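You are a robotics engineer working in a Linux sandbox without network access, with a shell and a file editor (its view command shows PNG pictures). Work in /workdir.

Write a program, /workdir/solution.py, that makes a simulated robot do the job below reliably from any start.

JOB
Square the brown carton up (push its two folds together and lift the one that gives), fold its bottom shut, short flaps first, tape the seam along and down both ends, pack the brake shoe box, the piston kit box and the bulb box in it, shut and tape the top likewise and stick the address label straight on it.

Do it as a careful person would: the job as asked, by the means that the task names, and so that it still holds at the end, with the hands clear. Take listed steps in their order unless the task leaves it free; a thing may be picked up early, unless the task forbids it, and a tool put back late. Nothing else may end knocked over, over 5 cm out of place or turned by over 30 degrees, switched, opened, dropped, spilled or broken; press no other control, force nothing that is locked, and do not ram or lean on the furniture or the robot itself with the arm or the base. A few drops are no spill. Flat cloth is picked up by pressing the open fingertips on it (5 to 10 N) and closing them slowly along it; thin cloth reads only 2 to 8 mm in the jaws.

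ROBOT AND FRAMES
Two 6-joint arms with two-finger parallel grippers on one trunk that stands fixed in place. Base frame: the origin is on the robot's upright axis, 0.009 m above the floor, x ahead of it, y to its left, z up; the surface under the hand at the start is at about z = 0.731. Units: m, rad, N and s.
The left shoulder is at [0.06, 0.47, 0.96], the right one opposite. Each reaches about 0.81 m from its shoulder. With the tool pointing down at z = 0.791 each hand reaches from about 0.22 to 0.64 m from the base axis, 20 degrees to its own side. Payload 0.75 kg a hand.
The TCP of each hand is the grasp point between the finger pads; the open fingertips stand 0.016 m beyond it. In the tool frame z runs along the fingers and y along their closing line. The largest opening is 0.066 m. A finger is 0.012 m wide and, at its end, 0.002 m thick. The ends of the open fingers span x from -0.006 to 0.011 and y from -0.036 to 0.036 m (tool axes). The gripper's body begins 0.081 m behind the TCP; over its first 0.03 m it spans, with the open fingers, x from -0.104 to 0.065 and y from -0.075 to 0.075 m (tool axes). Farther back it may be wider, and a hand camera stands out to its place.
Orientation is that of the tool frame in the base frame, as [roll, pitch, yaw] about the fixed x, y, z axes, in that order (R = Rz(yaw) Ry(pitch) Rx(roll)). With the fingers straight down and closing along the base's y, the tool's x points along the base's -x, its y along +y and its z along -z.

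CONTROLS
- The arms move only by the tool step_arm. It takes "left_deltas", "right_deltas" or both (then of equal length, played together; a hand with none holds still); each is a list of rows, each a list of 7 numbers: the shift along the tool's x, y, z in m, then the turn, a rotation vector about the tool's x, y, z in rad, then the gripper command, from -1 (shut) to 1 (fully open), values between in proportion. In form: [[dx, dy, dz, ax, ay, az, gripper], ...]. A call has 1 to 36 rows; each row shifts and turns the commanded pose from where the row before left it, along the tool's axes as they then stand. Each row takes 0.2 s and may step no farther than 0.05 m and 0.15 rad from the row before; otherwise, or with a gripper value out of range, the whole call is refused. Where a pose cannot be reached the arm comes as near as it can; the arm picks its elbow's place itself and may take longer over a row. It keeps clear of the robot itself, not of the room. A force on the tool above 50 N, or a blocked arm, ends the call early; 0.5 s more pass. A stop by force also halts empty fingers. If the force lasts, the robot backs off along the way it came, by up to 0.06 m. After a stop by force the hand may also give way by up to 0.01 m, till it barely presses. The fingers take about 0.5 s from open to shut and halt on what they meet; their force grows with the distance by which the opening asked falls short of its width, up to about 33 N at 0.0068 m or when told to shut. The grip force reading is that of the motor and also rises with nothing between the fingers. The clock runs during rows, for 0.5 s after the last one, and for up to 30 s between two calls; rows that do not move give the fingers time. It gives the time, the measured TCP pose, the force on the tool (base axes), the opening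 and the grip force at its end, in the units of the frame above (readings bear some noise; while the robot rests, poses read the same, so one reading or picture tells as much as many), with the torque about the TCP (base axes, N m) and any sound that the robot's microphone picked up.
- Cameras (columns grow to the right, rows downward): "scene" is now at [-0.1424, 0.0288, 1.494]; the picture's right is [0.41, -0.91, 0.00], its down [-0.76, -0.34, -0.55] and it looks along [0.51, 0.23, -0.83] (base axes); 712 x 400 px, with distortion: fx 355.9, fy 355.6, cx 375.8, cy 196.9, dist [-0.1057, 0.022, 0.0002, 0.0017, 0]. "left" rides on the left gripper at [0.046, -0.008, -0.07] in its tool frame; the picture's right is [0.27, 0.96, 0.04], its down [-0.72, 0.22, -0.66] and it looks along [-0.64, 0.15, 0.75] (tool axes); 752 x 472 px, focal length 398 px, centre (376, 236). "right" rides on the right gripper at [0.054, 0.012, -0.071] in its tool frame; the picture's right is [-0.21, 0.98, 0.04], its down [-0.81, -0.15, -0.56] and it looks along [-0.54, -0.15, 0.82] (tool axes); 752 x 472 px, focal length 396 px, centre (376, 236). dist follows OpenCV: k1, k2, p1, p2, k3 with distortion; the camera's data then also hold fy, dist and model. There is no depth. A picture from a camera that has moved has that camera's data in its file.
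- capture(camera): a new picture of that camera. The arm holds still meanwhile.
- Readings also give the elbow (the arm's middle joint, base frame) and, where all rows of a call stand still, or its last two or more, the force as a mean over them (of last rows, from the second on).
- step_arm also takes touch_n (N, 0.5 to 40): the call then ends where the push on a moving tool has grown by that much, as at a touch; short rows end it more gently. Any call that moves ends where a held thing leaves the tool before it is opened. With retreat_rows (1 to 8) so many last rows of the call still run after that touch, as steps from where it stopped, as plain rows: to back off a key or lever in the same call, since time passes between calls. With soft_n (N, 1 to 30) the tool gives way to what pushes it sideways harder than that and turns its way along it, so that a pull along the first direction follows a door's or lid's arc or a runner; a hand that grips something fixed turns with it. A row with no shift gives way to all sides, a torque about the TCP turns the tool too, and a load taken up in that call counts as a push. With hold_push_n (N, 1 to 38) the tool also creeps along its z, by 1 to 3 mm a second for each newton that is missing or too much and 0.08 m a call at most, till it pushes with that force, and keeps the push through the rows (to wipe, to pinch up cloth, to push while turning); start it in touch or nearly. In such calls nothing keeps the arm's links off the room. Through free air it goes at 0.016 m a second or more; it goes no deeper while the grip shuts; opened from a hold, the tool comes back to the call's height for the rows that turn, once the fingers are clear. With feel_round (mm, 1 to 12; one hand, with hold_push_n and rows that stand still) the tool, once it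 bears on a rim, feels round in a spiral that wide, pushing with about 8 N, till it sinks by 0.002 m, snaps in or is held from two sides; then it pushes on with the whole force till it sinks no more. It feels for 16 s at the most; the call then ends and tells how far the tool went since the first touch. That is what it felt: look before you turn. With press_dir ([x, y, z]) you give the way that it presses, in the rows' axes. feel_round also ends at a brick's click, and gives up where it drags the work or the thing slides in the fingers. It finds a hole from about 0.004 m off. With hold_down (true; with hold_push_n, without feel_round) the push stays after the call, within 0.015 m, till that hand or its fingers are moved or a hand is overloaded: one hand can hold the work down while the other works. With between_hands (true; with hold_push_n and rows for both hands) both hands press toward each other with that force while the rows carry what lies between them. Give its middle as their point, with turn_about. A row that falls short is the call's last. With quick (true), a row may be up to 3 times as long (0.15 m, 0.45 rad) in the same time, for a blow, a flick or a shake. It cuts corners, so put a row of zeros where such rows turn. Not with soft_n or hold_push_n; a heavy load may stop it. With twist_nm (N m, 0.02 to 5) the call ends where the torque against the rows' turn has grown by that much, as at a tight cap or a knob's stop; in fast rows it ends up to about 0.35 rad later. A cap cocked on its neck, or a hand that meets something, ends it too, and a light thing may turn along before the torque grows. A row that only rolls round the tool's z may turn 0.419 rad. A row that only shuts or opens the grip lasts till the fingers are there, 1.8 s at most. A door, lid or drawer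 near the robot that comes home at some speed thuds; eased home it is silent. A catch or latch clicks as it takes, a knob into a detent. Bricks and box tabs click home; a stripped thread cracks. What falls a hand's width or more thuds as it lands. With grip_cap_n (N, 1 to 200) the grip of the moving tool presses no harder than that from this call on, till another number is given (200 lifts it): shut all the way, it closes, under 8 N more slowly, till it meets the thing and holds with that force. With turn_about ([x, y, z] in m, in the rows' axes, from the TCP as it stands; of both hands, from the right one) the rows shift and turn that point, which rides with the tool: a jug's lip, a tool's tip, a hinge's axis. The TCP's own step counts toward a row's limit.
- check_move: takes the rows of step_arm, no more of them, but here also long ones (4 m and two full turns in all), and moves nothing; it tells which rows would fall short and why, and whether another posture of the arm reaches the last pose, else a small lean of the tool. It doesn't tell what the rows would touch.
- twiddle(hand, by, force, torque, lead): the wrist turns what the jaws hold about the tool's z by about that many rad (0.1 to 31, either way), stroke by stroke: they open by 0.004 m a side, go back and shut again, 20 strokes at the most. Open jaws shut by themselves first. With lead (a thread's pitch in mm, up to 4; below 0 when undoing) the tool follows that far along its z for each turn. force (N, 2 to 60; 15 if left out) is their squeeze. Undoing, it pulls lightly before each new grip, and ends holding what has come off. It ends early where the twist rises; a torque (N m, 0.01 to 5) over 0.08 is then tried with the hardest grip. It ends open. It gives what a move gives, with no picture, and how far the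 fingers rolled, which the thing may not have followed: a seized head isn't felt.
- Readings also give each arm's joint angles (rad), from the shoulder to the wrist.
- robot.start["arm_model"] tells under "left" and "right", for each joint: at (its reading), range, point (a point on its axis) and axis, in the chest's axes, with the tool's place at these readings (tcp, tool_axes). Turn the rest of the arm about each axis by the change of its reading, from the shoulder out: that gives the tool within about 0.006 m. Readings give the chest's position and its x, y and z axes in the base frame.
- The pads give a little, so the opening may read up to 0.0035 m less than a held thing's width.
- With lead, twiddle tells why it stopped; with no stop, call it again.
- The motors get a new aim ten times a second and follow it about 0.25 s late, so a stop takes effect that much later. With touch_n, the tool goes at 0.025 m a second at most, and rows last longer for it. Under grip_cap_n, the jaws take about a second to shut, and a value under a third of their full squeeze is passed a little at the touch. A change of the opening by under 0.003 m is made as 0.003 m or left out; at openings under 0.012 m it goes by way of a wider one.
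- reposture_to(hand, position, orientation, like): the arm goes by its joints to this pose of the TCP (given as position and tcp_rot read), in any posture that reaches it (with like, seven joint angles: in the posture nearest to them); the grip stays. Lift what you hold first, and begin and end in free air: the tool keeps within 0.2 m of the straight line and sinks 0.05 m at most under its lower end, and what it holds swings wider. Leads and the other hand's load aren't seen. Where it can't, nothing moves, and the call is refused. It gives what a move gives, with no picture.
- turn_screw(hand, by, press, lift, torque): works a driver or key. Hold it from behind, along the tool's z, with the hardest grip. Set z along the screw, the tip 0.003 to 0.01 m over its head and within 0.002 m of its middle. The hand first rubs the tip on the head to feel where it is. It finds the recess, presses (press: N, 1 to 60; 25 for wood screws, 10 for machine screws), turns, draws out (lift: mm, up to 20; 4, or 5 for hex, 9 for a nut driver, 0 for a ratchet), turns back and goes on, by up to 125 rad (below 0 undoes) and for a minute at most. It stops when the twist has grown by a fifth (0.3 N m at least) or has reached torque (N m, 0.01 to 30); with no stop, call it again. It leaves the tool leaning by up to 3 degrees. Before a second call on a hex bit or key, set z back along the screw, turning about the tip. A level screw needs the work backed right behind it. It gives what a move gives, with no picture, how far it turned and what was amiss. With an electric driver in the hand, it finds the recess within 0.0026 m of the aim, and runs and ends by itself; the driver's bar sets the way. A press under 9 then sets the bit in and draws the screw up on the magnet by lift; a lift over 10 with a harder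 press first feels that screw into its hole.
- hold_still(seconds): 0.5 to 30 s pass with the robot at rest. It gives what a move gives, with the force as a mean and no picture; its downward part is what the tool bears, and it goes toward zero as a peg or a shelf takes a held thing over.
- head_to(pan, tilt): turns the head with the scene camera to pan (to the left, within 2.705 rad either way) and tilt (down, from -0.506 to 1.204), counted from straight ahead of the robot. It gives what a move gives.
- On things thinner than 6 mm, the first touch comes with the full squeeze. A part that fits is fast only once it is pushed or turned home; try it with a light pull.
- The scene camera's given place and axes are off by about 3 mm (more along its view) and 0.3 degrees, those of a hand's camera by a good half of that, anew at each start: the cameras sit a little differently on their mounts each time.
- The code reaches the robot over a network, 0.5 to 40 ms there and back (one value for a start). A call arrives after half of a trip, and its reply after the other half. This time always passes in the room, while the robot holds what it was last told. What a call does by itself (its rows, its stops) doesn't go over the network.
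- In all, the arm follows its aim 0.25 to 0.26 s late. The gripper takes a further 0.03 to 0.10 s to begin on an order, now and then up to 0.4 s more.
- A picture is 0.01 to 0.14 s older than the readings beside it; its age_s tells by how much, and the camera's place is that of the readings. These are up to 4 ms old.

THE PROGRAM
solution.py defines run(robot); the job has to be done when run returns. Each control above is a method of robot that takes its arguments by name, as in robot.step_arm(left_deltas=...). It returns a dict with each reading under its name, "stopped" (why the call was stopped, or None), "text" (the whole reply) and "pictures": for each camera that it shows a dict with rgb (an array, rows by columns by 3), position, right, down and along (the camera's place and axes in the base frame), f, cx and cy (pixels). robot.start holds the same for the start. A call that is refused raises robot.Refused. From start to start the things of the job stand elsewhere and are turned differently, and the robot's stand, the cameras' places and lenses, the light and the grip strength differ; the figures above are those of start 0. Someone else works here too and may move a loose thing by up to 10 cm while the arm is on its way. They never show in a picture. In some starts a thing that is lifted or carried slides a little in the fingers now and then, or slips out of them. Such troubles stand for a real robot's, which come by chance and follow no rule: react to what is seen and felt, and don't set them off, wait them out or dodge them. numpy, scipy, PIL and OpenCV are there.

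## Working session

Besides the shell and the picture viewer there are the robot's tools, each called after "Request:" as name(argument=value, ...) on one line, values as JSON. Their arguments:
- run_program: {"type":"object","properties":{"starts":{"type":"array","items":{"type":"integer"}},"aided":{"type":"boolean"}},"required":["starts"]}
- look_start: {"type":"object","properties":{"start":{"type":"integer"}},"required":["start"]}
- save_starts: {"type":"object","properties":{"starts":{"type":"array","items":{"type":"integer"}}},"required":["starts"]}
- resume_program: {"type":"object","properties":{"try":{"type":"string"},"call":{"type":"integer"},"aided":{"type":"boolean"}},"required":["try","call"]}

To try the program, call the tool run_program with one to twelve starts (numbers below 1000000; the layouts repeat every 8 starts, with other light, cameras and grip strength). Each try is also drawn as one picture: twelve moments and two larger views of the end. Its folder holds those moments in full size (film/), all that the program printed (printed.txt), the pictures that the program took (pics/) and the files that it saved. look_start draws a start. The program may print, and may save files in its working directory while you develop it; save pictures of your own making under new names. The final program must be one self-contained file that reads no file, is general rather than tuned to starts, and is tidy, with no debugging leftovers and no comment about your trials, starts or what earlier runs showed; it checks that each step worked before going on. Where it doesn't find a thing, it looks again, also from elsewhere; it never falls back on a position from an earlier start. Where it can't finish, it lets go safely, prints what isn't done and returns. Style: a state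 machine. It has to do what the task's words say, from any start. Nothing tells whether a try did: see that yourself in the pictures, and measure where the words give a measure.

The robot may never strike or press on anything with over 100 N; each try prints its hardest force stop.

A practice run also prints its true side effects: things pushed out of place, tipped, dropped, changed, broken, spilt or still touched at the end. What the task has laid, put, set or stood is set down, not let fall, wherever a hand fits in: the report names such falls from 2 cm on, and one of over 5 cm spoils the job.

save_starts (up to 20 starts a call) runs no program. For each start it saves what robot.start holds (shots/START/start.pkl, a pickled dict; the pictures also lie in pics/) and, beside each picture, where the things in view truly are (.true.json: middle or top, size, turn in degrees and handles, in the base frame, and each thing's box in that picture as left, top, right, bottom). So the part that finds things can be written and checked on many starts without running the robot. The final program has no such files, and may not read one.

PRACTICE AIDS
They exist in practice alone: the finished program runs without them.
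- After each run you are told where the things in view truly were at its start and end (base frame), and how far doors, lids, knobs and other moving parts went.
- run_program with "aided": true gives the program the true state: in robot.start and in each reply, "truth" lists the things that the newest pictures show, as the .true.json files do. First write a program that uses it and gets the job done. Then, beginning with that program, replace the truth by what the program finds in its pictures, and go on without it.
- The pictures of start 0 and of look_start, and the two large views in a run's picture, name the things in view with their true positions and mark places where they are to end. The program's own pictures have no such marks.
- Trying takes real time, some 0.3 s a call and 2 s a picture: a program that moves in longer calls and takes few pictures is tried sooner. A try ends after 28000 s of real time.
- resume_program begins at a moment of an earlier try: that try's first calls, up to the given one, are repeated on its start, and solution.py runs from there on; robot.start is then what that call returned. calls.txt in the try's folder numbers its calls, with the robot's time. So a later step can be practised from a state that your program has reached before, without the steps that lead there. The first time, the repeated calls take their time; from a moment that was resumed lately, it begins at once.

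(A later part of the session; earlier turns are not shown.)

```bash
cd /workdir && sed -n 1,380p p/d_job.py
```

```text
# ---------------------------------------------------------------- the job

PARK = {hand: Pose(vec(0.33, -0.35 * SIDE[hand], 1.12), axes(-Z, -X)) for hand in HANDS}
VIEWPOINTS = ((0, 55, 0, 0.36), (-35, 55, 10, 0.3), (-30, 65, 80, 0.3), (0, 75, 130, 0.3), (20, 60, 60, 0.22), (35, 55, -10, 0.3),
              (30, 65, -80, 0.3), (0, 75, -130, 0.3), (-20, 60, -60, 0.22))
STAND_PLACE = ((0.38, 0.03), (-0.085, 0.045), (rad(-69), 0.05))
FOLDING_DRIFT = vec(0.008, 0, 0, rad(7))
WORK_PLACE = ((0.385, 0.03), (-0.085, 0.045), (rad(-63), 0.05))
REST_PLACE = ((0.38, 0.05), (-0.08, 0.08), (rad(-75), 0.2))
PACK_PLACE = ((0.35, 0.05), (-0.04, 0.06), (rad(-90), 0.17))
FOLD_SPANS = ((0, 0.053), (0.01, 0.036), (-0.01, 0.036), (0.018, 0.02), (-0.018, 0.02))
SHIFTING = (0, 13, 13, 0.028), (0, 13, 13, 0)
GUN_ALOFT, GUN_HANGING = rad([0, 0, 70, 0, 110]), rad([4, 0, 90, 90, 12, -100])
SQUEEZE, CROSSING, MOST_DROOP_DEG = 13, 0.23, 50
STEPS = ('square the carton up', 'shut and tape the bottom', 'pack the boxes', 'shut and tape the top', 'stick the label on')
SHUTTING = ('true_up', 'fold_short', 'fold_far', 'fold_near', 'hold_flaps', 'take_gun', 'right_gun', 'tape', 'check_tape')
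STEP_BACK = {**dict.fromkeys(SHUTTING, 'check_place'), 'square': 'check_square', 'put_gun': 'check_tape', 'fetch_box': 'pick_box', 'place_box': 'pick_box'}


def clamp(middle, yaw, roll_deg, dips_deg, clearance, gap=0.043):
    """Both hands' fingertips on the end walls; they hold only while the dips stay under about 16 degrees."""
    along = level(yaw)
    up, poses = turn(along, rad(roll_deg)) @ Z, {}
    for hand, dip in zip(HANDS, rad(dips_deg)):
        inward = -SIDE[hand] * along
        spot = middle - inward * (LENGTH / 2 + CARD + clearance + 0.006 * abs(sin(dip)))
        poses[hand] = fingertips(spot, axes(inward * cos(dip) - up * sin(dip), -up), gap)
    return poses


def pinch(carton, hand, side, angle_deg, gap=None):
    """The hand at its own end of a long flap that stands at that angle."""
    flap = carton.flap(side, rad(angle_deg))
    inward = -SIDE[hand] * carton.R[:, 0]
    R = axes(inward * cos(rad(22)) - flap.R[:, 2] * sin(rad(22)), -flap.R[:, 2])
    return fingertips(flap.at(0, 0, 0.048) - inward * (LENGTH / 2 - 0.022), R, gap)


def gun_grip(gun, gap=None):
    """The right hand on the handle, a little askew if the wrist could not turn far enough otherwise."""
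    grip = Pose(gun.p, gun.R) @ GUN_GRIP
    return roomiest('right', [Pose(grip.p, turn(Z, skew) @ grip.R, gap) for skew in rad([0, 4, -4, 8, -8])], [])


def gun_raised(gun, share):
    """The way up from the table: an arc about the gun's head, which may stay down as it swivels in the jaws, then straight on."""
    angle, arm = min(1.6 * share ** 2, rad(MOST_DROOP_DEG)), GUN_ROLLER[0] - GUN_GRIP.p[0]
    return gun_grip(gun).moved(arm * (gun.R[:, 0] * (1 - cos(angle)) + Z * (sin(angle) + 1.6 * share ** 2 - angle)))


def gun_at(lid, along, height, lean_deg):
    """The gun's pose for a place of the roller; the handle leans by lean_deg the way the gun travels."""
    u, lean = lid.R[:, 0], rad(lean_deg)
    R = np.column_stack([u * sin(lean) - Z * cos(lean), u * cos(lean) + Z * sin(lean), -lid.R[:, 1]])
    return Pose(lid.at(along, 0, height) - R @ GUN_ROLLER, R)


def steady(lid, up):
    """The left hand on the lid's far corner, out of the gun's way."""
    away = lid.R @ level(rad(124))
    return fingertips(lid.at(-0.097, 0.058, up), axes(dipped(-away, 55), np.cross(Z, away)), 0)


def viewing(hand, target, aside_deg, dip_deg, roll_deg, away):
    """The hand pose from which its camera sees a target above the fingers."""
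    sight = dipped(level(heading(target - SHOULDER[hand]) + SIDE[hand] * rad(aside_deg)), dip_deg)
    R = turn(sight, SIDE[hand] * rad(roll_deg)) @ axes(sight, -Z) @ turn(Y, rad(28))
    return Pose(target - sight * away - R @ vec(0.05, 0, -0.07), R, WIDE)


def box_grip(box, way, lean_deg, from_end, bite, dip_deg):
    """The left hand across a box, dipped along it one way or the other and leaning toward the robot."""
    (length, width, height), along = box.size, box.R[:, 0] * way * np.sign(box.R[:, 0] @ level(rad(-80)))
    lean = rad(lean_deg) * np.sign(np.cross(Z, along) @ (box.p - SHOULDER['left']))
    jut = (bite + width / 2 * abs(sin(lean))) * np.tan(lean)
    top = Pose(box.p + along * (length / 2 - from_end) + Z * height, turn(along, lean))
    gap = width * cos(lean) + abs(jut) + 0.016
    return top @ fingertips(-Z * bite - np.cross(Z, along) * jut / 2, axes(dipped(along, dip_deg), -along), min(gap, WIDE), x=0)


def box_slot(carton, slot, box, height):
    """The left hand with a box at a height over its place: slots 1 and -1 are at the carton's ends, 0 between them."""
    w, (from_end, bite, dip_deg) = carton.R[:, 1], box.hold
    lean, aside, across = mix((rad(12), -0.03, 0.012), (rad(18) * slot, 0.059 * slot, 0.069 - from_end), np.interp(height, [0.075, CROSSING], [1, 0]))
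    spot = carton.at(aside, across, 0.009 - HEIGHT / 2 + height + box.size[2] - bite + abs(sin(lean)) * box.size[1] / 2)
    return fingertips(spot, turn(w, -lean) @ axes(dipped(w, dip_deg), -w), x=0)


class Job:
    """A state machine: each state is a method that does one step, checks it and names the next state."""

    def __init__(self, robot):
        self.arms = Arms(robot)
        self.eyes = Eyes(robot, self.arms)
        self.state = 'survey'
        self.upright = self.far_creased = False
        self.table = self.carton = self.gun = self.label = None
        self.boxes, self.other_stances = [], []
        self.gun_place = self.taken_at = self.set_at = None
        self.failed, self.troubles, self.steps_done = None, Counter(), 0

    def run(self):
        while self.state != 'done':
            checkpoint(self)  #D
            try:
                self.state = getattr(self, self.state)()
            except (Trouble, self.arms.robot.Refused) as trouble:
                print(f'{self.state}: {trouble}')
                note(f'TROUBLE {trouble}')  #D
                self.troubles[self.state] += 1
                self.failed = self.failed if self.state == 'recover' else self.state
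                self.state = 'recover' if self.troubles['recover'] < 4 else 'give_up'
        checkpoint(self)  #D

    def recover(self):
        """Frees and parks the hands, and goes back far enough to try the failed step again."""
        arms, clear = self.arms, PARK['left'].p[2] - 0.08
        has_gun = self.gun_place is not None and arms.gap['right'] == 0 and arms.width('right') > 0.015
        if self.failed in ('fold_far', 'fold_near'):
            arms.jaws('left', 0.03)
        arms.withdraw('right', *((0, clear + 0.1) if has_gun else (0.04, clear)))
        arms.swing(right=arms.aim['right'] * (0.3, 1, 1, 1, 1, 1))
        arms.withdraw('left', 0 if self.taken_at else 0.04, clear)
        if has_gun:
            self.put_gun()
        arms.swing(**PARK)
        if self.failed != 'lay_label':
            self.let_go()
        return STEP_BACK.get(self.failed, self.failed) if self.troubles[self.failed] < 4 else 'give_up'

    def let_go(self):
        """Puts what the left hand holds back where it was taken, and opens the hand."""
        arms, grip, self.taken_at = self.arms, self.taken_at, None
        if grip and arms.gap['left'] == 0 and (arms.width('left') > 0.02 or not self.boxes):
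            grip = replace(grip, gap=None)
            arms.swing(left=grip.back(0.05).moved(Z * 0.06))
            arms.line(0.008, left=grip)
            arms.jaws('left', arms.width('left') + 0.014)
            arms.line(left=grip.back(0.09))
            arms.swing(left=PARK['left'])
        arms.jaws('left', WIDE)

    def give_up(self):
        with suppress(Trouble, self.arms.robot.Refused):
            self.let_go()
        print('Not done: ' + '; '.join(STEPS[self.steps_done:]))
        return 'done'

    def look(self):
        self.carton = self.eyes.follow(self.carton, *self.other_stances)
        return self.carton

    def inspect(self, hand, thing, away=0.24):
        """Looks at a thing closely with a hand's camera."""
        poses = [viewing(hand, thing.p, 0, dip_deg, 0, away) for dip_deg in (70, 60, 50, 40, 33)]
        self.arms.swing(**{hand: roomiest(hand, poses, self.blocks() + self.carton.blocks(), 0.02)})
        return self.eyes.follow(thing, camera=hand)

    def blocks(self, but=None):
        return [block for thing in (self.gun, self.label, *self.boxes) if thing is not but for block in thing.blocks()]

    def survey(self):
        arms, eyes = self.arms, self.eyes
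        eyes.face(attempt=self.troubles['survey'])
        for hand in HANDS:
            arms.take_up(hand)
        arms.swing(**PARK)
        views = [eyes.view()]
        carton = eyes.find_carton(views[0])
        for hand in HANDS:
            for viewpoint in VIEWPOINTS:
                pose = viewing(hand, carton.at(SIDE[hand] * 0.06, 0, 0), *viewpoint)
                if spare_reach(hand, pose) > 0.02 and joint_room(best_posture(hand, [pose])) > 0.1:
                    arms.swing(**{hand: pose})
                    views.append(eyes.view(hand))
            arms.swing(**{hand: PARK[hand]})
        views.append(eyes.view())
        self.carton, shares = eyes.calibrate(views, carton)
        log('shares', I_(np.array(shares) * 100))  #D
        require(min(shares[0], shares[-1], np.median(shares)) > 0.55, 'the pictures of the flat carton do not agree')
        eyes.face()
        self.table, self.gun, self.label, self.boxes = eyes.find_rest(self.carton)
        return 'square'

    def square(self):
        """Pushes the folds together, lifts the right one and takes it well past upright, since the card springs back."""
        arms, carton, blocks = self.arms, self.look(), self.blocks()
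        u, foot = carton.R[:, 0], carton.wall(NEAR).at(0, -CARD / 2, 0)

        def at_fold(hand, along, height, tilt_deg, aside, gap):
            outward = SIDE[hand] * u
            spot = foot + outward * LENGTH / 2 + u * along + np.cross(Z, u) * aside + Z * height
            return fingertips(spot, axes(dipped(-outward, 90 - tilt_deg), outward), gap, x=-0.004)

        spans = {hand: max(FOLD_SPANS, key=lambda span: min(0.003, room(hand, at_fold(hand, along, 0.008, 22, *span), blocks)))
                 for hand, along in zip(HANDS, (-0.005, WIDTH + 0.005))}

        def left(angle_deg, slide, off=0.0, up=0.0):
            along, height = np.interp(angle_deg, [24, 78], [-0.005, slide]), np.interp(angle_deg, [14, 24, 50, 100], [0.003, 0.011, 0.018, 0.022])
            return at_fold('left', along - off, height + up, np.interp(angle_deg, [18, 40, 65, 102], [18, 30, 37, 57]), *spans['left'])

        def right(angle_deg, slide, off=0.0, up=0.0):
            along, height = WIDTH * level(rad(angle_deg))[:2] + 0.002 * level(rad(angle_deg / 2))[:2]
            along += np.interp(angle_deg, [24, 78], [-0.008, slide])
            tilt_deg = np.interp(angle_deg, [60, 90, 105, 135], [25, 10, 0, -12]) - np.interp(off, [0, 0.011], [0, 5])
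            return at_fold('right', along + off, CARD + height + up, tilt_deg, *spans['right'])

        slide = max(np.arange(0.06, 0.151, 0.01), key=lambda slide: min(0.005, room('left', left(102, slide, 0.012), blocks), room('right', right(135, slide), [])))
        log(spans, slide)  #D

        def opened(angle_deg, share=1.0, hands=HANDS, behind=0.0):
            angle = rad(angle_deg)
            push = share * np.interp(angle_deg, [12, 24, 50], [20, 10, 7])
            force = -u * (push * cos(angle) + 1.5 * sin(angle)) - Z * push * sin(angle)
            brace = -u * (force @ u) - Z * np.interp(angle_deg, [12, 18], [5, 0])
            poses = {'left': (left(angle_deg, slide), brace), 'right': (right(angle_deg, slide - behind), force)}
            return {hand: arms.pressing(hand, *poses[hand]) for hand in hands}

        arms.swing(left=[left(0, 0, 0, 0.08), left(102, slide)], right=right(2.7, 0, 0.011, 0.07))
        self.eyes.confirm(carton)
        arms.line(0.01, left(0, 0), right(2.7, 0, 0.011), rest=2)
        arms.line(0.005, **opened(2.7, 0, ['left']))
        self.other_stances, up = [carton.varied(vec(*u * slide, 0, rad(81), 0, 0, 0, 0, 0))], 0
        for off in (0.007, 0.003, -0.002):
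            up += 0.7 * (right(2.7, 0).p - arms.pose('right').p)[2]
            arms.line(0.005, right=right(2.7, 0, off, up))
        arms.sweep(lambda s: opened(2.7, s), 10)
        arms.sweep(lambda s: opened(2.7 + 12.3 * s), 7)
        note('up')  #D
        arms.sweep(lambda s: opened(15 + 65 * s), 30)
        note('80')  #D
        behind = (left(80, slide).p - arms.pose('left').p) @ u
        arms.sweep(lambda s: opened(80 + 22 * s, behind=behind * s), 12)
        note('102', 'scene', behind)  #D
        arms.line(0.004, left(102, slide, 0.012))
        note('off')  #D
        arms.line(0.01, left(102, slide, 0.03, 0.06))
        arms.line(0.025, left(40, slide, 0.17, 0.2))
        note('gone')  #D
        arms.sweep(lambda s: opened(102 + 34 * s, hands=['right'], behind=behind), 16)
        note('136')  #D
        arms.sweep(lambda s: {'right': right(136 - 30 * s, slide - behind, 0, 0.035 * s)}, 14, rest=4)
        arms.line(0.025, right=right(60, slide, 0, 0.12))
        arms.swing(**PARK)
        require(self.look().shape[0] > rad(60), 'the carton has sprung back')
        return 'check_square'

    def check_square(self):
        if self.look().shape[0] < rad(10):
            return 'square'
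        require(self.carton.shape[0] > rad(60), 'the carton is only half open')
        self.steps_done, self.other_stances = 1, []
        return 'stand'

    def stand(self):
        self.carry(STAND_PLACE, (0, 13, 13, 0.033), (-90, -8, -13, 0.012), self.work_needs)
        return 'true_up'

    def true_up(self):
        """Squeezes the ends square, as the short flaps jam in a tube that is a few degrees out."""
        arms, carton = self.arms, self.look()

        def hands(clearance, up=0.0):
            poses = clamp(carton.at(0, 0, 0.01 + up), heading(carton.R[:, 0]), 0, (10, 10), clearance, WIDE)
            return {hand: replace(pose, R=turn(Z, rad(2)) @ pose.R) for hand, pose in poses.items()}

        arms.swing(**hands(0.04, 0.1))
        arms.line(**hands(0.015))
        arms.line(0.003, **hands(0))
        arms.line(0.003, **{hand: arms.pressing(hand, pose, -SIDE[hand] * carton.R[:, 0] * 8) for hand, pose in hands(0).items()}, rest=3)
        note('true')  #D
        arms.line(0.003, **hands(0))
        arms.line(0.005, **hands(0.02))
        arms.line(**hands(0.04, 0.1))
        arms.swing(**PARK)
        self.carton = replace(carton, shape=vec(np.pi / 2, *carton.shape[1:]))
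        return 'fold_short'

    def work_needs(self, carton):
        carton = carton if self.upright else carton.varied(FOLDING_DRIFT)
        turning = clamp(carton.at(0, -0.03, 0), heading(carton.R[:, 0]), 60, (12, 12), 0.015)
        taping = {'right': gun_at(carton.lid(), -0.125, -0.05, 59) @ GUN_GRIP}
        return [('left', steady(carton.lid(), 0.03)), *(taping if self.upright else turning).items()]

    def free_place(self, carton, place, needs):
        """The carton set down as near to a place as leaves room for it and for the hands' poses that needs() lists."""
        blocks = self.blocks()
        wish, play = np.array(place).T
        foot = np.min(np.vstack(carton.solids())[:, 2])
        carton = carton.varied(vec(*wish[:2] - carton.p[:2], self.table.p[2] - foot, wish[2] - heading(carton.R[:, 0])))

        def merit(change):
            moved = carton.varied(change)
            hull, = moved.blocks()
            margins = [min(distance(hull, block), distance(block, hull)) - 0.02 * (place is PACK_PLACE) for block in blocks]
            margins.append((moved.p - self.table.p) @ self.table.R[:, 0] - 0.025)
            margins += [room(hand, pose, blocks) for hand, pose in needs(moved)]
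            return -np.sum(np.exp(np.array(margins) / -0.006)) - 50 * norm(change * (1, 1, 1, 0.15)) ** 2

        steps = np.linspace(-1, 1, 7)
        return carton.varied(max((np.insert(play * (x, y, yaw), 2, 0) for x in steps for y in steps for yaw in steps[::3]), key=merit))

    def carry(self, place, first, last, needs=lambda carton: []):
        """Takes the carton between both hands and sets it down near a place, rolled as the hands roll.

        first and last hold the hands' roll, their two dips and the grip's height over the carton's middle."""
        arms, carton = self.arms, self.look()
        if self.other_stances and carton.R[2] @ self.other_stances[0].R[2] > 0.9:
            first, last = SHIFTING
        quarter = turn(carton.R[:, 0], rad(last[0] - first[0]))
        lever = Z * first[3] + quarter[2] * last[3]
        corners = np.vstack(carton.solids()) - carton.p - lever
        goal = self.free_place(replace(carton, R=quarter @ carton.R), place, lambda moved: [
            *needs(moved), *clamp(moved.at(*carton.R.T @ lever), heading(moved.R[:, 0]), last[0], last[1:3], 0.01).items()])

        def hands(s, clearance, lift=0.0, squeeze=0):
            middle, yaw, roll, *dips = mix(*[(end.at(*carton.R.T @ lever), heading(end.R[:, 0]), *grip[:3])
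                                             for end, grip in ((carton, first), (goal, last))], s)
            middle[2] = self.table.p[2] + lift - np.min(corners @ turn(carton.R[:, 0], rad(roll - first[0]))[2])
            poses = clamp(middle, yaw, roll, dips, clearance)
            return {hand: arms.pressing(hand, pose, squeeze * (Z / 10 - SIDE[hand] * level(yaw))) for hand, pose in poses.items()} if squeeze else poses

        arms.swing(**{hand: [hands(0, 0.04, 0.1)[hand], hands(0.5, 0)[hand], hands(1, 0)[hand]] for hand in HANDS})
        self.eyes.confirm(carton)
        self.other_stances = [goal]
        arms.line(**hands(0, 0.012))
        arms.line(0.004, **hands(0, 0))
        arms.line(0.003, **hands(0, 0, 0, SQUEEZE), rest=2)
        note('squeezed', None)  #D
        arms.line(0.006, **hands(0, 0, 0.022, SQUEEZE))
        note('lifted')  #D
        arms.sweep(lambda s: hands(s, 0, 0.022, SQUEEZE), 24)
        note('moved')  #D
        arms.line(0.005, **hands(1, 0, 0, SQUEEZE))
        arms.line(0.004, **hands(1, 0))
        arms.line(0.005, **hands(1, 0.015, 0.002))
        arms.line(**hands(1, 0.03, 0.14))
        arms.swing(**PARK)
        require(self.look().R[2] @ goal.R[2] > 0.9, 'the carton has not turned over')
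        require(self.carton.near(goal, 0.02, 7), 'the carton has not come to its place')
        self.other_stances, self.set_at = [], goal

    def fold_short(self):
        """The fingers' backs bear down on the flaps' edges, since a level push would buckle the tube; then the tips crease them."""
        arms, carton = self.arms, self.look()
        u, w = carton.R[:, 0], carton.R[:, 1]
        left_camera = np.sign(w @ (carton.p - SHOULDER['left']))

        def push(angle_deg, dip_deg, lever, force, off=0.0, up=0.0):
            poses = {}
            for hand, side, camera in (('left', LEFT, left_camera), ('right', RIGHT, -1)):
                flap, inward = carton.flap(side, rad(angle_deg)), -SIDE[hand] * u
                spot = flap.at(0, -CARD / 2 - off, min(lever, FLAP)) + dipped(inward, dip_deg - 21) * max(0, lever - FLAP)
                R = axes(dipped(inward, dip_deg), w * camera) @ turn(Y, rad(-dip_deg / 13))
                poses[hand] = arms.pressing(hand, fingertips(spot - w * camera * 0.004 + Z * up, R, 0), -Z * force)
            return poses

        def stroke(*keys):
            for a, b in zip(keys, keys[1:]):
                arms.sweep(lambda s: push(*mix(a, b, s)), 11)
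                note(b[0])  #D
                require(max(norm(arms.lag(hand)) for hand in HANDS) < 0.024, 'a short flap is jammed')

        most = 130 if self.upright else 142
        arms.swing(**{hand: [push(*key)[hand] for key in ((0, 0, 0.09, 0, 0.04, 0.04), (100, 40, 0.09, 0), (most, 78, 0.045, 0))] for hand in HANDS})
        self.eyes.confirm(carton)
        arms.line(**push(0, 0, 0.09, 0, up=0.012))
        arms.line(0.004, **push(0, 0, 0.09, 1))
        stroke((0, 0, 0.09, 2, 0), (30, 21, 0.09, 2.5, 0), (65, 30, 0.09, 2.5, 0), (100, 40, 0.09, 2.5, 0), (48, 28, 0.09, 0, 0.01))
        arms.line(0.01, **push(48, 45, 0.045, 0, 0.012))
        arms.line(0.004, **push(50, 45, 0.045, 0))
        stroke((50, 45, 0.045, 0, 0), (95, 63, 0.045, 3, 0), (most, 78, 0.045, 2.5, 0), (65, 52, 0.045, 0, 0.01))
        arms.line(**push(45, 45, 0.045, 0, 0.03, 0.07))
        arms.swing(**PARK)
        self.carton = carton.folded(0, 68, 0, 68)
        self.look()  #D
        return 'fold_far'

    def fold_far(self):
        arms, carton = self.arms, self.look()
```

```bash
cd /workdir && sed -n 380,740p p/d_job.py; cat p/z_dev.py
```

```text
        arms, carton = self.arms, self.look()
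        lid, start = carton.lid(), carton.flap_deg(FAR)
        u, w = carton.R[:, 0], carton.R[:, 1]

        def hold(up):
            return fingertips(lid.at(-0.052, 0.012, up - 0.016), turn(u, rad(14)) @ axes(dipped(-u, 67), -w), WIDE, y=0.035)

        def roll(a, b):
            arms.sweep(lambda s: {'left': pinch(carton, 'left', FAR, a + (b - a) * s)}, 1 + int(abs(b - a) / 4))

        grip = pinch(carton, 'left', FAR, start, 0.04)
        arms.swing(left=[grip.back(0.08).moved(Z * 0.03), grip, pinch(carton, 'left', FAR, 80)], right=hold(0.14))
        arms.line(left=grip.back(0.05))
        arms.line(left=grip, right=hold(0.06 if start < 25 else 0.14))
        require(0.002 < arms.jaws('left', 0, 15) < 0.007, 'the jaws have missed the far flap')
        if start < 25:
            arms.line(0.005, right=hold(0))
        note('held')  #D
        roll(start, 44)
        note('44')  #D
        arms.line(0.01, right=hold(0.14))
        roll(44, 76)
        arms.swing(right=PARK['right'])
        self.carton = carton.folded(carton.flap_deg(NEAR), 88, 70, 88)
        return 'fold_near'

    def fold_near(self):
        arms, carton = self.arms, self.look()
        start = carton.flap_deg(NEAR)

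        def push(angle_deg, force, off=0.0):
            flap, R = carton.flap(NEAR, rad(angle_deg)), axes(dipped(carton.R[:, 1], 45 + angle_deg / 7), -carton.R[:, 0])
            along, lever = mix((-0.058, 0.063), (-0.008, 0.047), np.interp(angle_deg, [50, 90], [0, 1]))
            return arms.pressing('right', fingertips(flap.at(along, -CARD / 2 - off, lever), R, 0), flap.R[:, 1] * force)

        arms.swing(right=[push(start, 0, 0.05).moved(Z * 0.06), push(90, 0)])
        arms.line(right=push(start, 0, 0.012))
        arms.line(0.005, right=push(start, 3))
        arms.sweep(lambda s: {'right': push(start + (90 - start) * s, 4)}, 18)
        arms.line(0.004, right=push(90, 9))
        note('near', 'scene', round(1000 * (arms.pose('right').p[2] - push(90, 0).p[2])))  #D
        require(abs(arms.pose('right').p[2] - push(90, 0).p[2]) < 0.009, 'the near flap has not come down on the short ones')
        if arms.gap['left'] == 0:
            held, crease = arms.goal('left'), carton.flap(FAR, 0).p
            arms.sweep(lambda s: {'left': nudge(vec(0, 0, 0, *carton.R[:, 0] * rad(-38 * s)), crease) @ held}, 10)
            arms.jaws('left', 0.03)
            arms.line(left=arms.goal('left').back(0.07))
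            arms.line(left=arms.goal('left').moved(Z * 0.06))
        self.carton, self.far_creased = carton.folded(90, 90, 35, 90), True
        return 'hold_flaps'

    def hold_flaps(self):
        """The left hand presses the far flap down again and spreads its fingers over the seam, which frees the right."""
        arms, carton = self.arms, self.look()
        u, start = carton.R[:, 0], carton.flap_deg(FAR)

        def push(angle_deg, force, off=0.0, gap=0.0, lean_deg=12):
            flap, R = carton.flap(FAR, rad(angle_deg)), turn(u, rad(-lean_deg)) @ axes(dipped(u, 62), -Z)
            pose = fingertips(flap.at(0.05, -CARD / 2 - off, 0.047), R, gap, x=0.009, y=gap / 2 + 0.001)
            return arms.pressing('left', pose, flap.R[:, 1] * force)

        arms.swing(left=push(start, 0, 0.012).back(0.08))
        arms.line(left=push(start, 0, 0.012))
        arms.line(0.005, push(start, 1))
        arms.sweep(lambda s: {'left': push(start + (90 - start) * s, 1 + 4 * s)}, 11)
        note('pinned')  #D
        arms.sweep(lambda s: {'left': push(90, 5, 0, 0.052 * s)}, 8)
        note('open')  #D
        arms.line(0.004, push(90, 14, 0, 0.052, 0))
        note('pressed', 'scene', round(1000 * (arms.pose('left').p[2] - push(90, 0, 0, 0.052, 0).p[2])))  #D
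        require(abs(arms.pose('left').p[2] - push(90, 0, 0, 0.052, 0).p[2]) < 0.009, 'the long flaps are not held shut')
        arms.line(0.01, right=arms.pose('right').back(0.05).moved(u * 0.02))
        arms.swing(right=arms.aim['right'] - vec(0.6, 0.1, 0, 0, 0, 0))
        arms.swing(right=PARK['right'])
        self.carton = carton.folded(90, 90, 90, 90)
        return 'take_gun'

    def take_gun(self):
        arms, gun = self.arms, self.eyes.follow(self.gun)
        arms.swing(right=gun_grip(gun, 0.034).back(0.2))
        arms.line(right=gun_grip(gun).back(0.09))
        grip = gun_grip(self.eyes.confirm(gun, 'right'))
        arms.line(right=grip.back(0.05))
        arms.line(0.01, right=grip, rest=2)
        note('around', None)  #D
        require(0.018 < arms.jaws('right', 0) < 0.025, 'the jaws have missed the handle of the tape gun')
        self.gun = Gun((grip @ GUN_GRIP.inverse()).p, grip.R @ GUN_GRIP.R)
        self.gun_place = self.gun_place or self.gun
        arms.sweep(lambda s: {'right': gun_raised(self.gun, s)}, 22)
        require(arms.width('right') > 0.018, 'the tape gun has slipped out')
        return 'right_gun'

    def swing_gun(self, *poses):
        """Takes the gun to the first of the poses; it is turned high up, since it may hang low."""
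        target = best_posture('right', list(poses))
        for roll in (self.arms.aim['right'][5], target[5]):
            self.arms.swing(right=vec(*GUN_ALOFT, roll))
        self.arms.swing(right=list(poses))

    def right_gun(self):
        """Its weight may have swivelled the gun in the jaws: the hand turns back while the gun's side rests against the carton."""
        arms, carton = self.arms, self.look()
        beside = Pose(carton.at(LENGTH / 2 + CARD + GUN_THICKNESS / 2, -0.02, 0), turn(Z, np.pi / 2) @ carton.R)

        def right(droop_deg, off=0.0, up=0.0):
            gun = gun_at(beside, 0, up, 10).moved(carton.R[:, 0] * off)
            return gun @ swivel(-rad(droop_deg)) @ GUN_GRIP

        self.swing_gun(right(MOST_DROOP_DEG, 0.07, 0.04), right(0))
        arms.line(0.01, right=right(MOST_DROOP_DEG, 0.005))
        note('beside', 'right')  #D
        arms.sweep(lambda s: {'right': arms.pressing('right', right(MOST_DROOP_DEG * (1 - s)), Z * GUN_WEIGHT)}, 16, rest=3)
        note('righted', 'right')  #D
        arms.line(right=right(0, 0.015, 0.01))
        arms.line(right=right(0, 0.02, 0.1))
        arms.swing(right=GUN_HANGING)
        return 'tape'

    def tape(self):
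        """Rolls up the right end, along the seam and down the left end, and tips the gun onto its blade to cut."""
        arms, carton = self.arms, self.look()
        lid, u = carton.lid(), carton.R[:, 0]
        end, top = LENGTH / 2 + CARD + ROLLER_RADIUS, ROLLER_RADIUS
        bias, now = np.zeros(2), [end + 0.03, 0.03, -30, 0, 0]
        arms.swing(right=[gun_at(lid, *key) @ GUN_GRIP for key in (now[:3], (end, -0.04, -42), (0, 0, 10), (-end, -0.04, 60))])
        held = arms.pose('right') @ GUN_GRIP.inverse()
        grip = swivel(-self.eyes.confirm(HeldGun(held.p, held.R)).shape) @ GUN_GRIP

        def at(along, height, lean_deg, push_u, push_z):
            along, height = vec(along, height) + bias
            pose = arms.pressing('right', gun_at(lid, along, height, lean_deg) @ grip, u * push_u + Z * push_z, lid.at(along, 0, height))
            return {'right': arms.pressing('right', pose, Z * GUN_WEIGHT, (pose @ grip.inverse()).p)}

        def roll(*key, step=0.005, rest=1, feel=None):
            count = 1 + int(max(norm(np.subtract(key, now)[:2]) / step, abs(key[2] - now[2]) / 3))
            arms.sweep(lambda s: at(*mix(now, key, s)), count, rest)
            now[:] = key
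            roller = lid.R.T @ ((arms.pose('right') @ grip.inverse()).at(*GUN_ROLLER) - lid.p)
            TAPE.append(f"{I_([key[0]*1000, key[1]*1000])}>{I_(roller * 1000 - vec(key[0], 0, key[1]) * 1000)}{'!' * (arms.width('right') > 0.0226)}{''.join(w[0] for w in ' '.join(SPY.snd).split())}"); SPY.snd = []  #D
            if feel is not None:
                bias[feel] = roller[2 * feel] - key[feel]
                require(abs(bias[feel]) < 0.02, 'the roller does not find the carton')

        roll(end + 0.015, -0.041, -42, 0, 0, step=0.015)
        arms.heard = ''
        for height, force in ((-0.041, 5.5), (-0.039, 6.5), (-0.035, 7)):
            if 'rip' not in arms.heard:
                roll(end, height, -42, -force, 0, rest=4, feel=0)
        roll(end, -0.022, -42, -6, 0, rest=2, feel=0)
        roll(end, -0.002, -42, -6, 0, rest=2)
        roll(end - 0.003, top + 0.008, -32, -3, 0)
        bias[0] /= 2
        roll(end - 0.016, top + 0.006, -26, -1, 0)
        roll(end - 0.024, top, -22, 0, -6, feel=1)
        roll(0.07, top, -15, 0, -6, feel=1)
        arms.line(0.01, left=arms.pose('left').moved(Z * 0.04 - u * 0.01))
        arms.swing(left=steady(lid, 0.03))
        arms.line(0.005, left=arms.pressing('left', steady(lid, 0), -Z * 16))
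        note('hold')  #D
        roll(0, top, 8, 0, -6, feel=1)
        roll(-0.06, top, 25, 0, -6, feel=1)
        roll(-0.105, top, 40, 0, -5, feel=1)
        bias[0] = 0
        roll(-end - 0.004, top - 0.003, 52, 0, -3)
        roll(-end - 0.004, -0.015, 62, 0, 0)
        roll(-end, -0.016, 62, 5.5, 0, rest=3, feel=0)
        roll(-end, -0.036, 62, 5.5, 0, rest=2, feel=0)
        roll(-end, -0.054, 59, 5.5, 0, rest=3)
        note('end')  #D
        roll(-end, -0.053, 35, 4, 0)
        roll(-end - 0.025, -0.05, 25, 0, 0)
        roll(-end - 0.04, 0.06, 15, 0, 0, step=0.012)
        roll(0.1, 0.1, 0, 0, 0, step=0.02)
        arms.line(0.01, left=steady(lid, 0.05))
        return 'put_gun'

    def put_gun(self):
        arms, self.gun = self.arms, self.gun_place
        arms.swing(left=PARK['left'])
        self.swing_gun(gun_raised(self.gun, 1))
        arms.sweep(lambda s: {'right': gun_raised(self.gun, 1 - s)}, 22, rest=2)
        arms.jaws('right', 0.034)
        self.gun_place = None
        arms.line(right=gun_grip(self.gun).back(0.2))
        arms.swing(right=PARK['right'])
        return 'check_tape'

    def check_tape(self):
        arms, lid = self.arms, self.look().lid()
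        on_top = tape_runs(self.eyes.view(), lid.at(-0.102, 0, 0), lid.at(0.102, 0, 0), lid.R[:, 1])
        edges = {hand: lid.at(SIDE[hand] * (LENGTH / 2 + CARD), 0, 0) for hand in HANDS}
        arms.swing(**{hand: viewing(hand, edges[hand] - Z * 0.03, aside_deg, 38, 0, 0.22) for hand, aside_deg in zip(HANDS, (0, 50))})
        on_ends = [tape_runs(self.eyes.view(hand), edge - Z * 0.01, edge - Z * 0.032, lid.R[:, 1]) for hand, edge in edges.items()]
        arms.swing(**PARK)
        require(on_top and all(on_ends), 'the tape does not run along the whole seam and down both ends')
        self.steps_done += 1
        return 'take_label' if self.upright else 'tip_over'

    def tip_over(self):
        self.carry(REST_PLACE, (60, 12, 12, 0), (-30, 12, 12, 0.03),
                   lambda carton: clamp(carton.at(0, -0.036, -0.026), heading(carton.R[:, 0]), 80, (12, 12), 0.01).items())
        return 'set_upright'

    def set_upright(self):
        def needs(carton):
            carton = replace(carton, R=carton.R * (1, -1, -1))
            return [('left', box_slot(carton, -1, self.boxes[0], height)) for height in (0.075, CROSSING)]

        self.carry(PACK_PLACE, (80, 12, 12, 0.036), (-10, 13, 13, 0.026), needs)
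        self.carton = Carton(self.carton.p, self.carton.R * (1, -1, -1), vec(np.pi - self.carton.shape[0], 0, 0, 0, 0, np.pi / 2))
        self.upright, self.far_creased = True, False
        return 'pick_box'

    def pick_box(self):
        """Takes the nearest box; one that cannot be taken as it must be held in the carton is first brought closer."""
        if not self.boxes:
            self.steps_done = 3
            return 'shift'
        arms, carton = self.arms, self.look()
        self.boxes = sorted((self.eyes.follow(box, masks=carton.solids()) for box in self.boxes), key=lambda box: box.p[0])
        box = self.boxes[0]
        blocks = self.blocks(but=box) + carton.blocks()
        direct = [(way, lean, *box.hold) for lean in range(0, 7 if box.size[1] > 0.048 else 13, 2) for way in (1, -1)]
        by_end = [(way, lean, box.size[0] - 0.022, 0.013, dip) for lean in range(0, 29, 2) for dip in (65, 80, 55, 45) for way in (1, -1)]
        grips = {manner: box_grip(box, *manner) for manner in direct + by_end}
        manner = max(grips, key=lambda key: min(0.001, room('left', grips[key], blocks), spare_reach('left', grips[key].back(0.1)) - 0.006))
        log('room', room('left', box_grip(box, *manner), blocks), manner)  #D
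        arms.swing(left=[grips[manner].back(0.1) @ nudge(vec(0, 0, 0, 0, rad(11), 0), -Z * HAND), grips[manner]])
        box = self.boxes[0] = self.eyes.confirm(box, 'left', 0.02)
        grip = box_grip(box, *manner)
        arms.line(left=grip.back(0.05))
        arms.line(0.01, left=grip, rest=2)
        note('around', None)  #D
        require(abs(arms.jaws('left', 0, 8.5) - box.size[1]) < 0.009, f'the jaws have missed the {box.name}')
        self.taken_at = grip
        note('grip', 'left')  #D
        if manner not in direct:
            return 'fetch_box'
        arms.line(0.008, left=arms.goal('left').back(0.03).moved(Z * 0.04))
        note('lifted', 'left')  #D
        return 'place_box'

    def fetch_box(self):
        """Slides the held box to the nearest free spot at which it can be taken for packing."""
        arms, box, grip = self.arms, self.boxes[0], self.arms.goal('left')
        blocks = self.blocks(but=box) + self.carton.blocks()

        def merit(change):
            way = [box.varied(change * s).solids()[0] for s in (0.2, 0.4, 0.6, 0.8, 1)]
            moved = box.varied(change)
            margins = [min(distance(hull, block), distance(block, hull)) for hull in way for block in blocks]
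            margins += [room('left', box_grip(moved, 1, 0, *box.hold), blocks), (moved.p - self.table.p) @ self.table.R[:, 0] - 0.05]
            return min(*margins, 0.01) - 0.01 * norm(change * (1, 1, 1, 0.1))

        change = max((vec(x, y, 0, 0) for x in np.arange(-0.24, 0.01, 0.03) for y in np.arange(-0.06, 0.13, 0.03)), key=merit)
        log('fetch', change, merit(change))  #D
        arms.line(0.008, left=grip.moved(change[:3] + Z * 0.002))
        arms.jaws('left', WIDE)
        self.boxes[0], self.taken_at = box.varied(change), None
        arms.line(0.01, left=arms.goal('left').back(0.09))
        arms.swing(left=PARK['left'])
        return 'pick_box'

    def place_box(self):
        arms, carton, box = self.arms, self.look(), self.boxes[0]
        slot = (0, -1, 1)[len(self.boxes) - 1]
        outside = box_slot(carton, slot, box, CROSSING).moved(carton.R @ vec(-0.22, 0.05, 0))

        def move(a, b, count, rest=1):
            arms.sweep(lambda s: {'left': box_slot(carton, slot, box, a + (b - a) * s)}, count, rest)

        def check(most_lag):
            require(abs(arms.width('left') - box.size[1]) < 0.009, f'the {box.name} has slipped')
            require(norm(arms.lag('left')) < most_lag, f'the {box.name} has caught on something')
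            self.eyes.confirm(carton)

        arms.swing(left=outside)
        arms.line(left=box_slot(carton, slot, box, CROSSING))
        check(0.014)
        note('over', 'left')  #D
        move(CROSSING, 0.04, 16)
        check(0.014)
        move(0.04, 0, 8, 3)
        check(0.022)
        note('down', 'left')  #D
        arms.jaws('left', arms.width('left') + 0.009)
        self.boxes, self.taken_at = self.boxes[1:], None
        move(0, CROSSING, 18)
        arms.line(left=outside)
        arms.swing(left=PARK['left'])
        return 'pick_box'

    def shift(self):
        """Brings the carton to where both hands can fold and tape it."""
        self.carry(WORK_PLACE if self.upright else STAND_PLACE, *SHIFTING, self.work_needs)
        return self.next_fold()

    def next_fold(self):
        if min(self.carton.flap_deg(LEFT), self.carton.flap_deg(RIGHT)) < 45:
            return 'fold_short' if self.upright else 'true_up'
        return 'fold_near' if self.far_creased else 'fold_far'

    def check_place(self):
        """After a trouble in folding or taping: the flaps have sprung back, and the carton may have been moved."""
        self.carton = self.carton.sprung_back()
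        return self.next_fold() if self.look().near(self.set_at, 0.025, 12) else 'shift'

    def take_label(self):
        arms, carton = self.arms, self.look()
        self.label = label = self.inspect('left', self.eyes.follow(self.label, masks=carton.solids()))
        along = label.R[:, 0]
        grips = [fingertips(label.at(0.014 - LABEL_LENGTH / 2, 0, 0), axes(dipped(turn(Z, skew) @ along, 18), turn(Z, skew) @ label.R[:, 1] * way), 0.02, x=0)
                 for skew in rad([0, -12, -24]) for way in (1, -1)]
        grip = max(grips, key=lambda grip: min(0.01, *(room('left', grip.back(back), carton.blocks()) for back in (0, 0.06, 0.12))))
        arms.swing(left=[grip.back(0.06).moved(Z * 0.1), grip])
        arms.line(left=grip.back(0.04))
        note('before', 'left')  #D
        arms.line(0.006, left=grip)
        arms.jaws('left', 0)
        self.taken_at = grip = replace(grip, gap=0)
        arms.line(0.006, left=grip.back(0.085).moved(Z * 0.025))
        arms.line(0.01, left=grip.back(0.135).moved(Z * 0.1))
        note('pulled', 'left')  #D
        return 'lay_label'

    def lay_label(self):
        """Sets the label's drooping end on the lid and brings the pinched end down in an arc."""
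        arms, lid = self.arms, self.look().lid()
        u, R = lid.R[:, 0], lid.R @ turn(Y, rad(4)) @ self.label.R.T @ self.taken_at.R

        def left(angle_deg, gap=0.0):
            return fingertips(lid.at(LABEL_LENGTH / 2 - 0.1 * cos(rad(angle_deg)), 0, 0.005 + 0.1 * sin(rad(angle_deg))), R, gap, x=0)

        arms.swing(left=left(35).moved(Z * 0.04))
        note('over', 'left')  #D
        arms.line(0.01, left=left(35).moved(Z * 0.01))
        arms.sweep(lambda s: {'left': left(35 * (1 - s))}, 15)
        arms.jaws('left', 0.008)
        self.taken_at = None
        arms.line(0.004, left=left(0, 0.008).moved(-u * 0.03))
        arms.line(left=left(0, 0.008).moved(-u * 0.08 + Z * 0.08))
        return 'rub_label'

    def rub_label(self):
        arms, lid = self.arms, self.look().lid()
        spots = [fingertips(lid.at(along, 0, 0), axes(dipped(lid.R[:, 0], 50), -Z), 0.04, x=0.009) for along in np.linspace(0.047, -0.047, 6)]
        arms.swing(left=spots[-1].moved(Z * 0.06))
        for spot in spots:
            arms.line(left=spot.moved(Z * 0.012))
            arms.line(0.006, left=arms.pressing('left', spot, -Z * 9), rest=2)
            arms.line(0.01, left=spot.moved(Z * 0.015))
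        arms.line(left=spots[-1].moved(Z * 0.08))
        arms.swing(**PARK)
        return 'done'


import pickle, base64, traceback, time, zlib
np.set_printoptions(precision=4,suppress=True,linewidth=200)
DEVOFF={0:[[0.32,0,-0.45,-0.54,1.11,-2.83],[-1.31,-0.1,-0.1,3.11,0.6,-1.52]],3:[[0.56,-0.14,0.57,-0.97,-1.76,-2.38],[0.9,-0.33,0.94,-0.86,-3.14,3.08]]}
def log(*a):
    with open('log.txt','a') as f: print(*a,file=f)
I_=lambda v:','.join(str(int(round(x))) for x in v)
class Spy:
    def __init__(s,robot): s.r=robot;s.start=robot.start;s.Refused=robot.Refused;s.n=DEV['call'];s.shots=[];s.T={};s.seen={};s.moved=set();s.saves=[];s.trace=[];s.job=None;s.snd=[]
    def __getattr__(s,name):
        def f(**k):
            r=getattr(s.r,name)(**k);s.n+=1
            if name=='capture':
                a=s.job.arms;p=dict(r['pictures'][k['camera']]);p['rgb']=cv2.imencode('.png',p['rgb'])[1].ravel()
                s.shots.append(dict(cam=k['camera'],tag=s.job.state,pic=p,off=dict(a.offset),seat=plain(a.seat),err=dict(s.job.eyes.mount_error),job=plain({k:v for k,v in s.job.__dict__.items() if k not in('arms','eyes')}),r={k:v for k,v in {**a.reply,**r}.items() if k not in('pictures','truth')},truth=r.get('truth'),n=s.n))
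                s.seen={t['name'].replace('brown carton ',''):t for t in r.get('truth') or []};s.T.update(s.seen)
            else:
                s.moved|={h for h in HANDS if h+'_deltas' in k}
                s.trace.append((s.n,s.job.state,{h:(s.job.arms.aim[h]-s.job.arms.offset[h],s.job.arms.command(h),s.job.arms.lead[h],0,h+'_deltas' in k) for h in HANDS},{k:v for k,v in r.items() if k not in('pictures','truth')}))
                if r.get('stopped'): log('  STOP',s.n,r['stopped'])
                s.snd+=[l[7:] for l in r['text'].split('\n') if l.startswith('heard')]
                ex=[l for l in r['text'].split('\n') if not any(k in l for k in('time_s','_position','tcp_rot','_force','mean force','torque:','gripper_w','joint angles','elbow:','chest','head pan','joints allow','stops so','stopped in','heard'))]
                if ex and name!='check_move': log('  note',s.n,ex)
            return r
        return f
def note(tag='',cam='scene',*more):
    a=SPY.job.arms;T=SPY.seen if cam=='' else {}
    if cam and DEV['pics']: SPY.capture(camera=cam);SPY.shots[-1]['tag']=tag;T=SPY.seen
    log(' ',f'[{len(SPY.shots)-1}]' if cam is not None else '',tag,*[f"{h[0]}({I_(a.pose(h).p*1000)}) lag({I_(a.lag(h)*1000)}) F({I_(a.reply[h+'_force'])}) w{a.width(h)*1000:.0f}" for h in HANDS if h in SPY.moved],'|',
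        *['sq%.0f'%(180-t['now'] if 'back' in n else t['now']) for n,t in T.items() if 'wall' in n][:1],*sorted(f"{''.join(w[0] for w in n.split()[1::-1])}{t['now']:.0f}" for n,t in T.items() if 'flap' in n and abs(t['now'])>1.5 and not(SPY.job.upright and 'bottom' in n and t['now']>88)),
        *[f"{n[:3]}({I_(vec(*T[n]['centre'])*1000)}){T[n].get('yaw',0):.0f}/{T[n].get('tilt','')}" for n in DEV['watch'] if n in T],*pivot(T),*SPY.snd,*more);SPY.moved=set();SPY.snd=[]
def pivot(T):
    a=SPY.job.arms;t=T.get('red tape gun')
    if t and SPY.job.gun_place is not None:
        h=(a.pose('right')@GUN_GRIP.inverse()).R.T@(vec(*t['centre'])-vec(*t['handles'][0]));yield 'droop%.0f'%deg(np.arctan2(-h[2],h[0]))
def seen(g,f,share,*more):
    SPY.shots[-1].update(guess=plain(g),found=plain(f),tag='look '+f.name)
    note(f"look {f.name[:5]}({I_([*f.p*1000,deg(heading(f.R[:,0]))])}) by({I_([*(f.p-g.p)[:2]*1000,deg(wrap(heading(f.R[:,0])-heading(g.R[:,0])))])}) {I_(deg(np.ravel(f.shape)))} {share:.2f}",'',*more)
TAPE=[]
def checkpoint(job):
    if TAPE: log('  roll',*TAPE);TAPE.clear()
    d={k:v for k,v in job.__dict__.items() if k not in('arms','eyes')}
    SPY.saves.append((job.state,SPY.n,pickle.dumps((plain(d),plain({k:v for k,v in job.arms.__dict__.items() if k not in('robot','reply')}),plain({k:v for k,v in job.eyes.__dict__.items() if k not in('robot','arms')}),SPY.T)),{k:v for k,v in job.arms.reply.items() if k!='pictures'}))
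    log(f"== {len(SPY.saves)-1} {job.state} call {SPY.n} t={job.arms.reply['time_s']:.0f}")
    if len(SPY.saves)>DEV['count'] or sum(job.troubles.values())>DEV['troubles'] or (len(SPY.saves)>1 and job.state==DEV['stop']): raise KeyboardInterrupt
def plain(v):
    if hasattr(v,'__dataclass_fields__'): return ('@',type(v).__name__,plain(v.__dict__))
    if isinstance(v,dict): return {k:plain(x) for k,x in v.items()}
    return [plain(x) for x in v] if isinstance(v,list) else v
def rich(v):
    if isinstance(v,tuple) and len(v)==3 and isinstance(v[0],str) and v[0]=='@': return globals()[v[1]](**rich(v[2]))
    if isinstance(v,dict): return {k:rich(x) for k,x in v.items()}
    return [rich(x) for x in v] if isinstance(v,list) else v
def run(robot):
    global SPY
    SPY=Spy(robot);job=SPY.job=Job(SPY)
    if DEV['saved']:
        a,b,c,SPY.T=pickle.loads(base64.b64decode(DEV['saved']));job.__dict__.update(rich(a));job.arms.__dict__.update(rich(b));job.eyes.__dict__.update(rich(c))
    if DEV['state']: job.state=DEV['state']
    job.troubles=Counter()
    try: job.run()
    except KeyboardInterrupt: pass
    except Exception: log(traceback.format_exc()[-700:]);print('EXCEPTION')
    pickle.dump(SPY.shots,open('log.pkl','wb'));pickle.dump((SPY.saves,SPY.trace),open('saves.pkl','wb'))
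```

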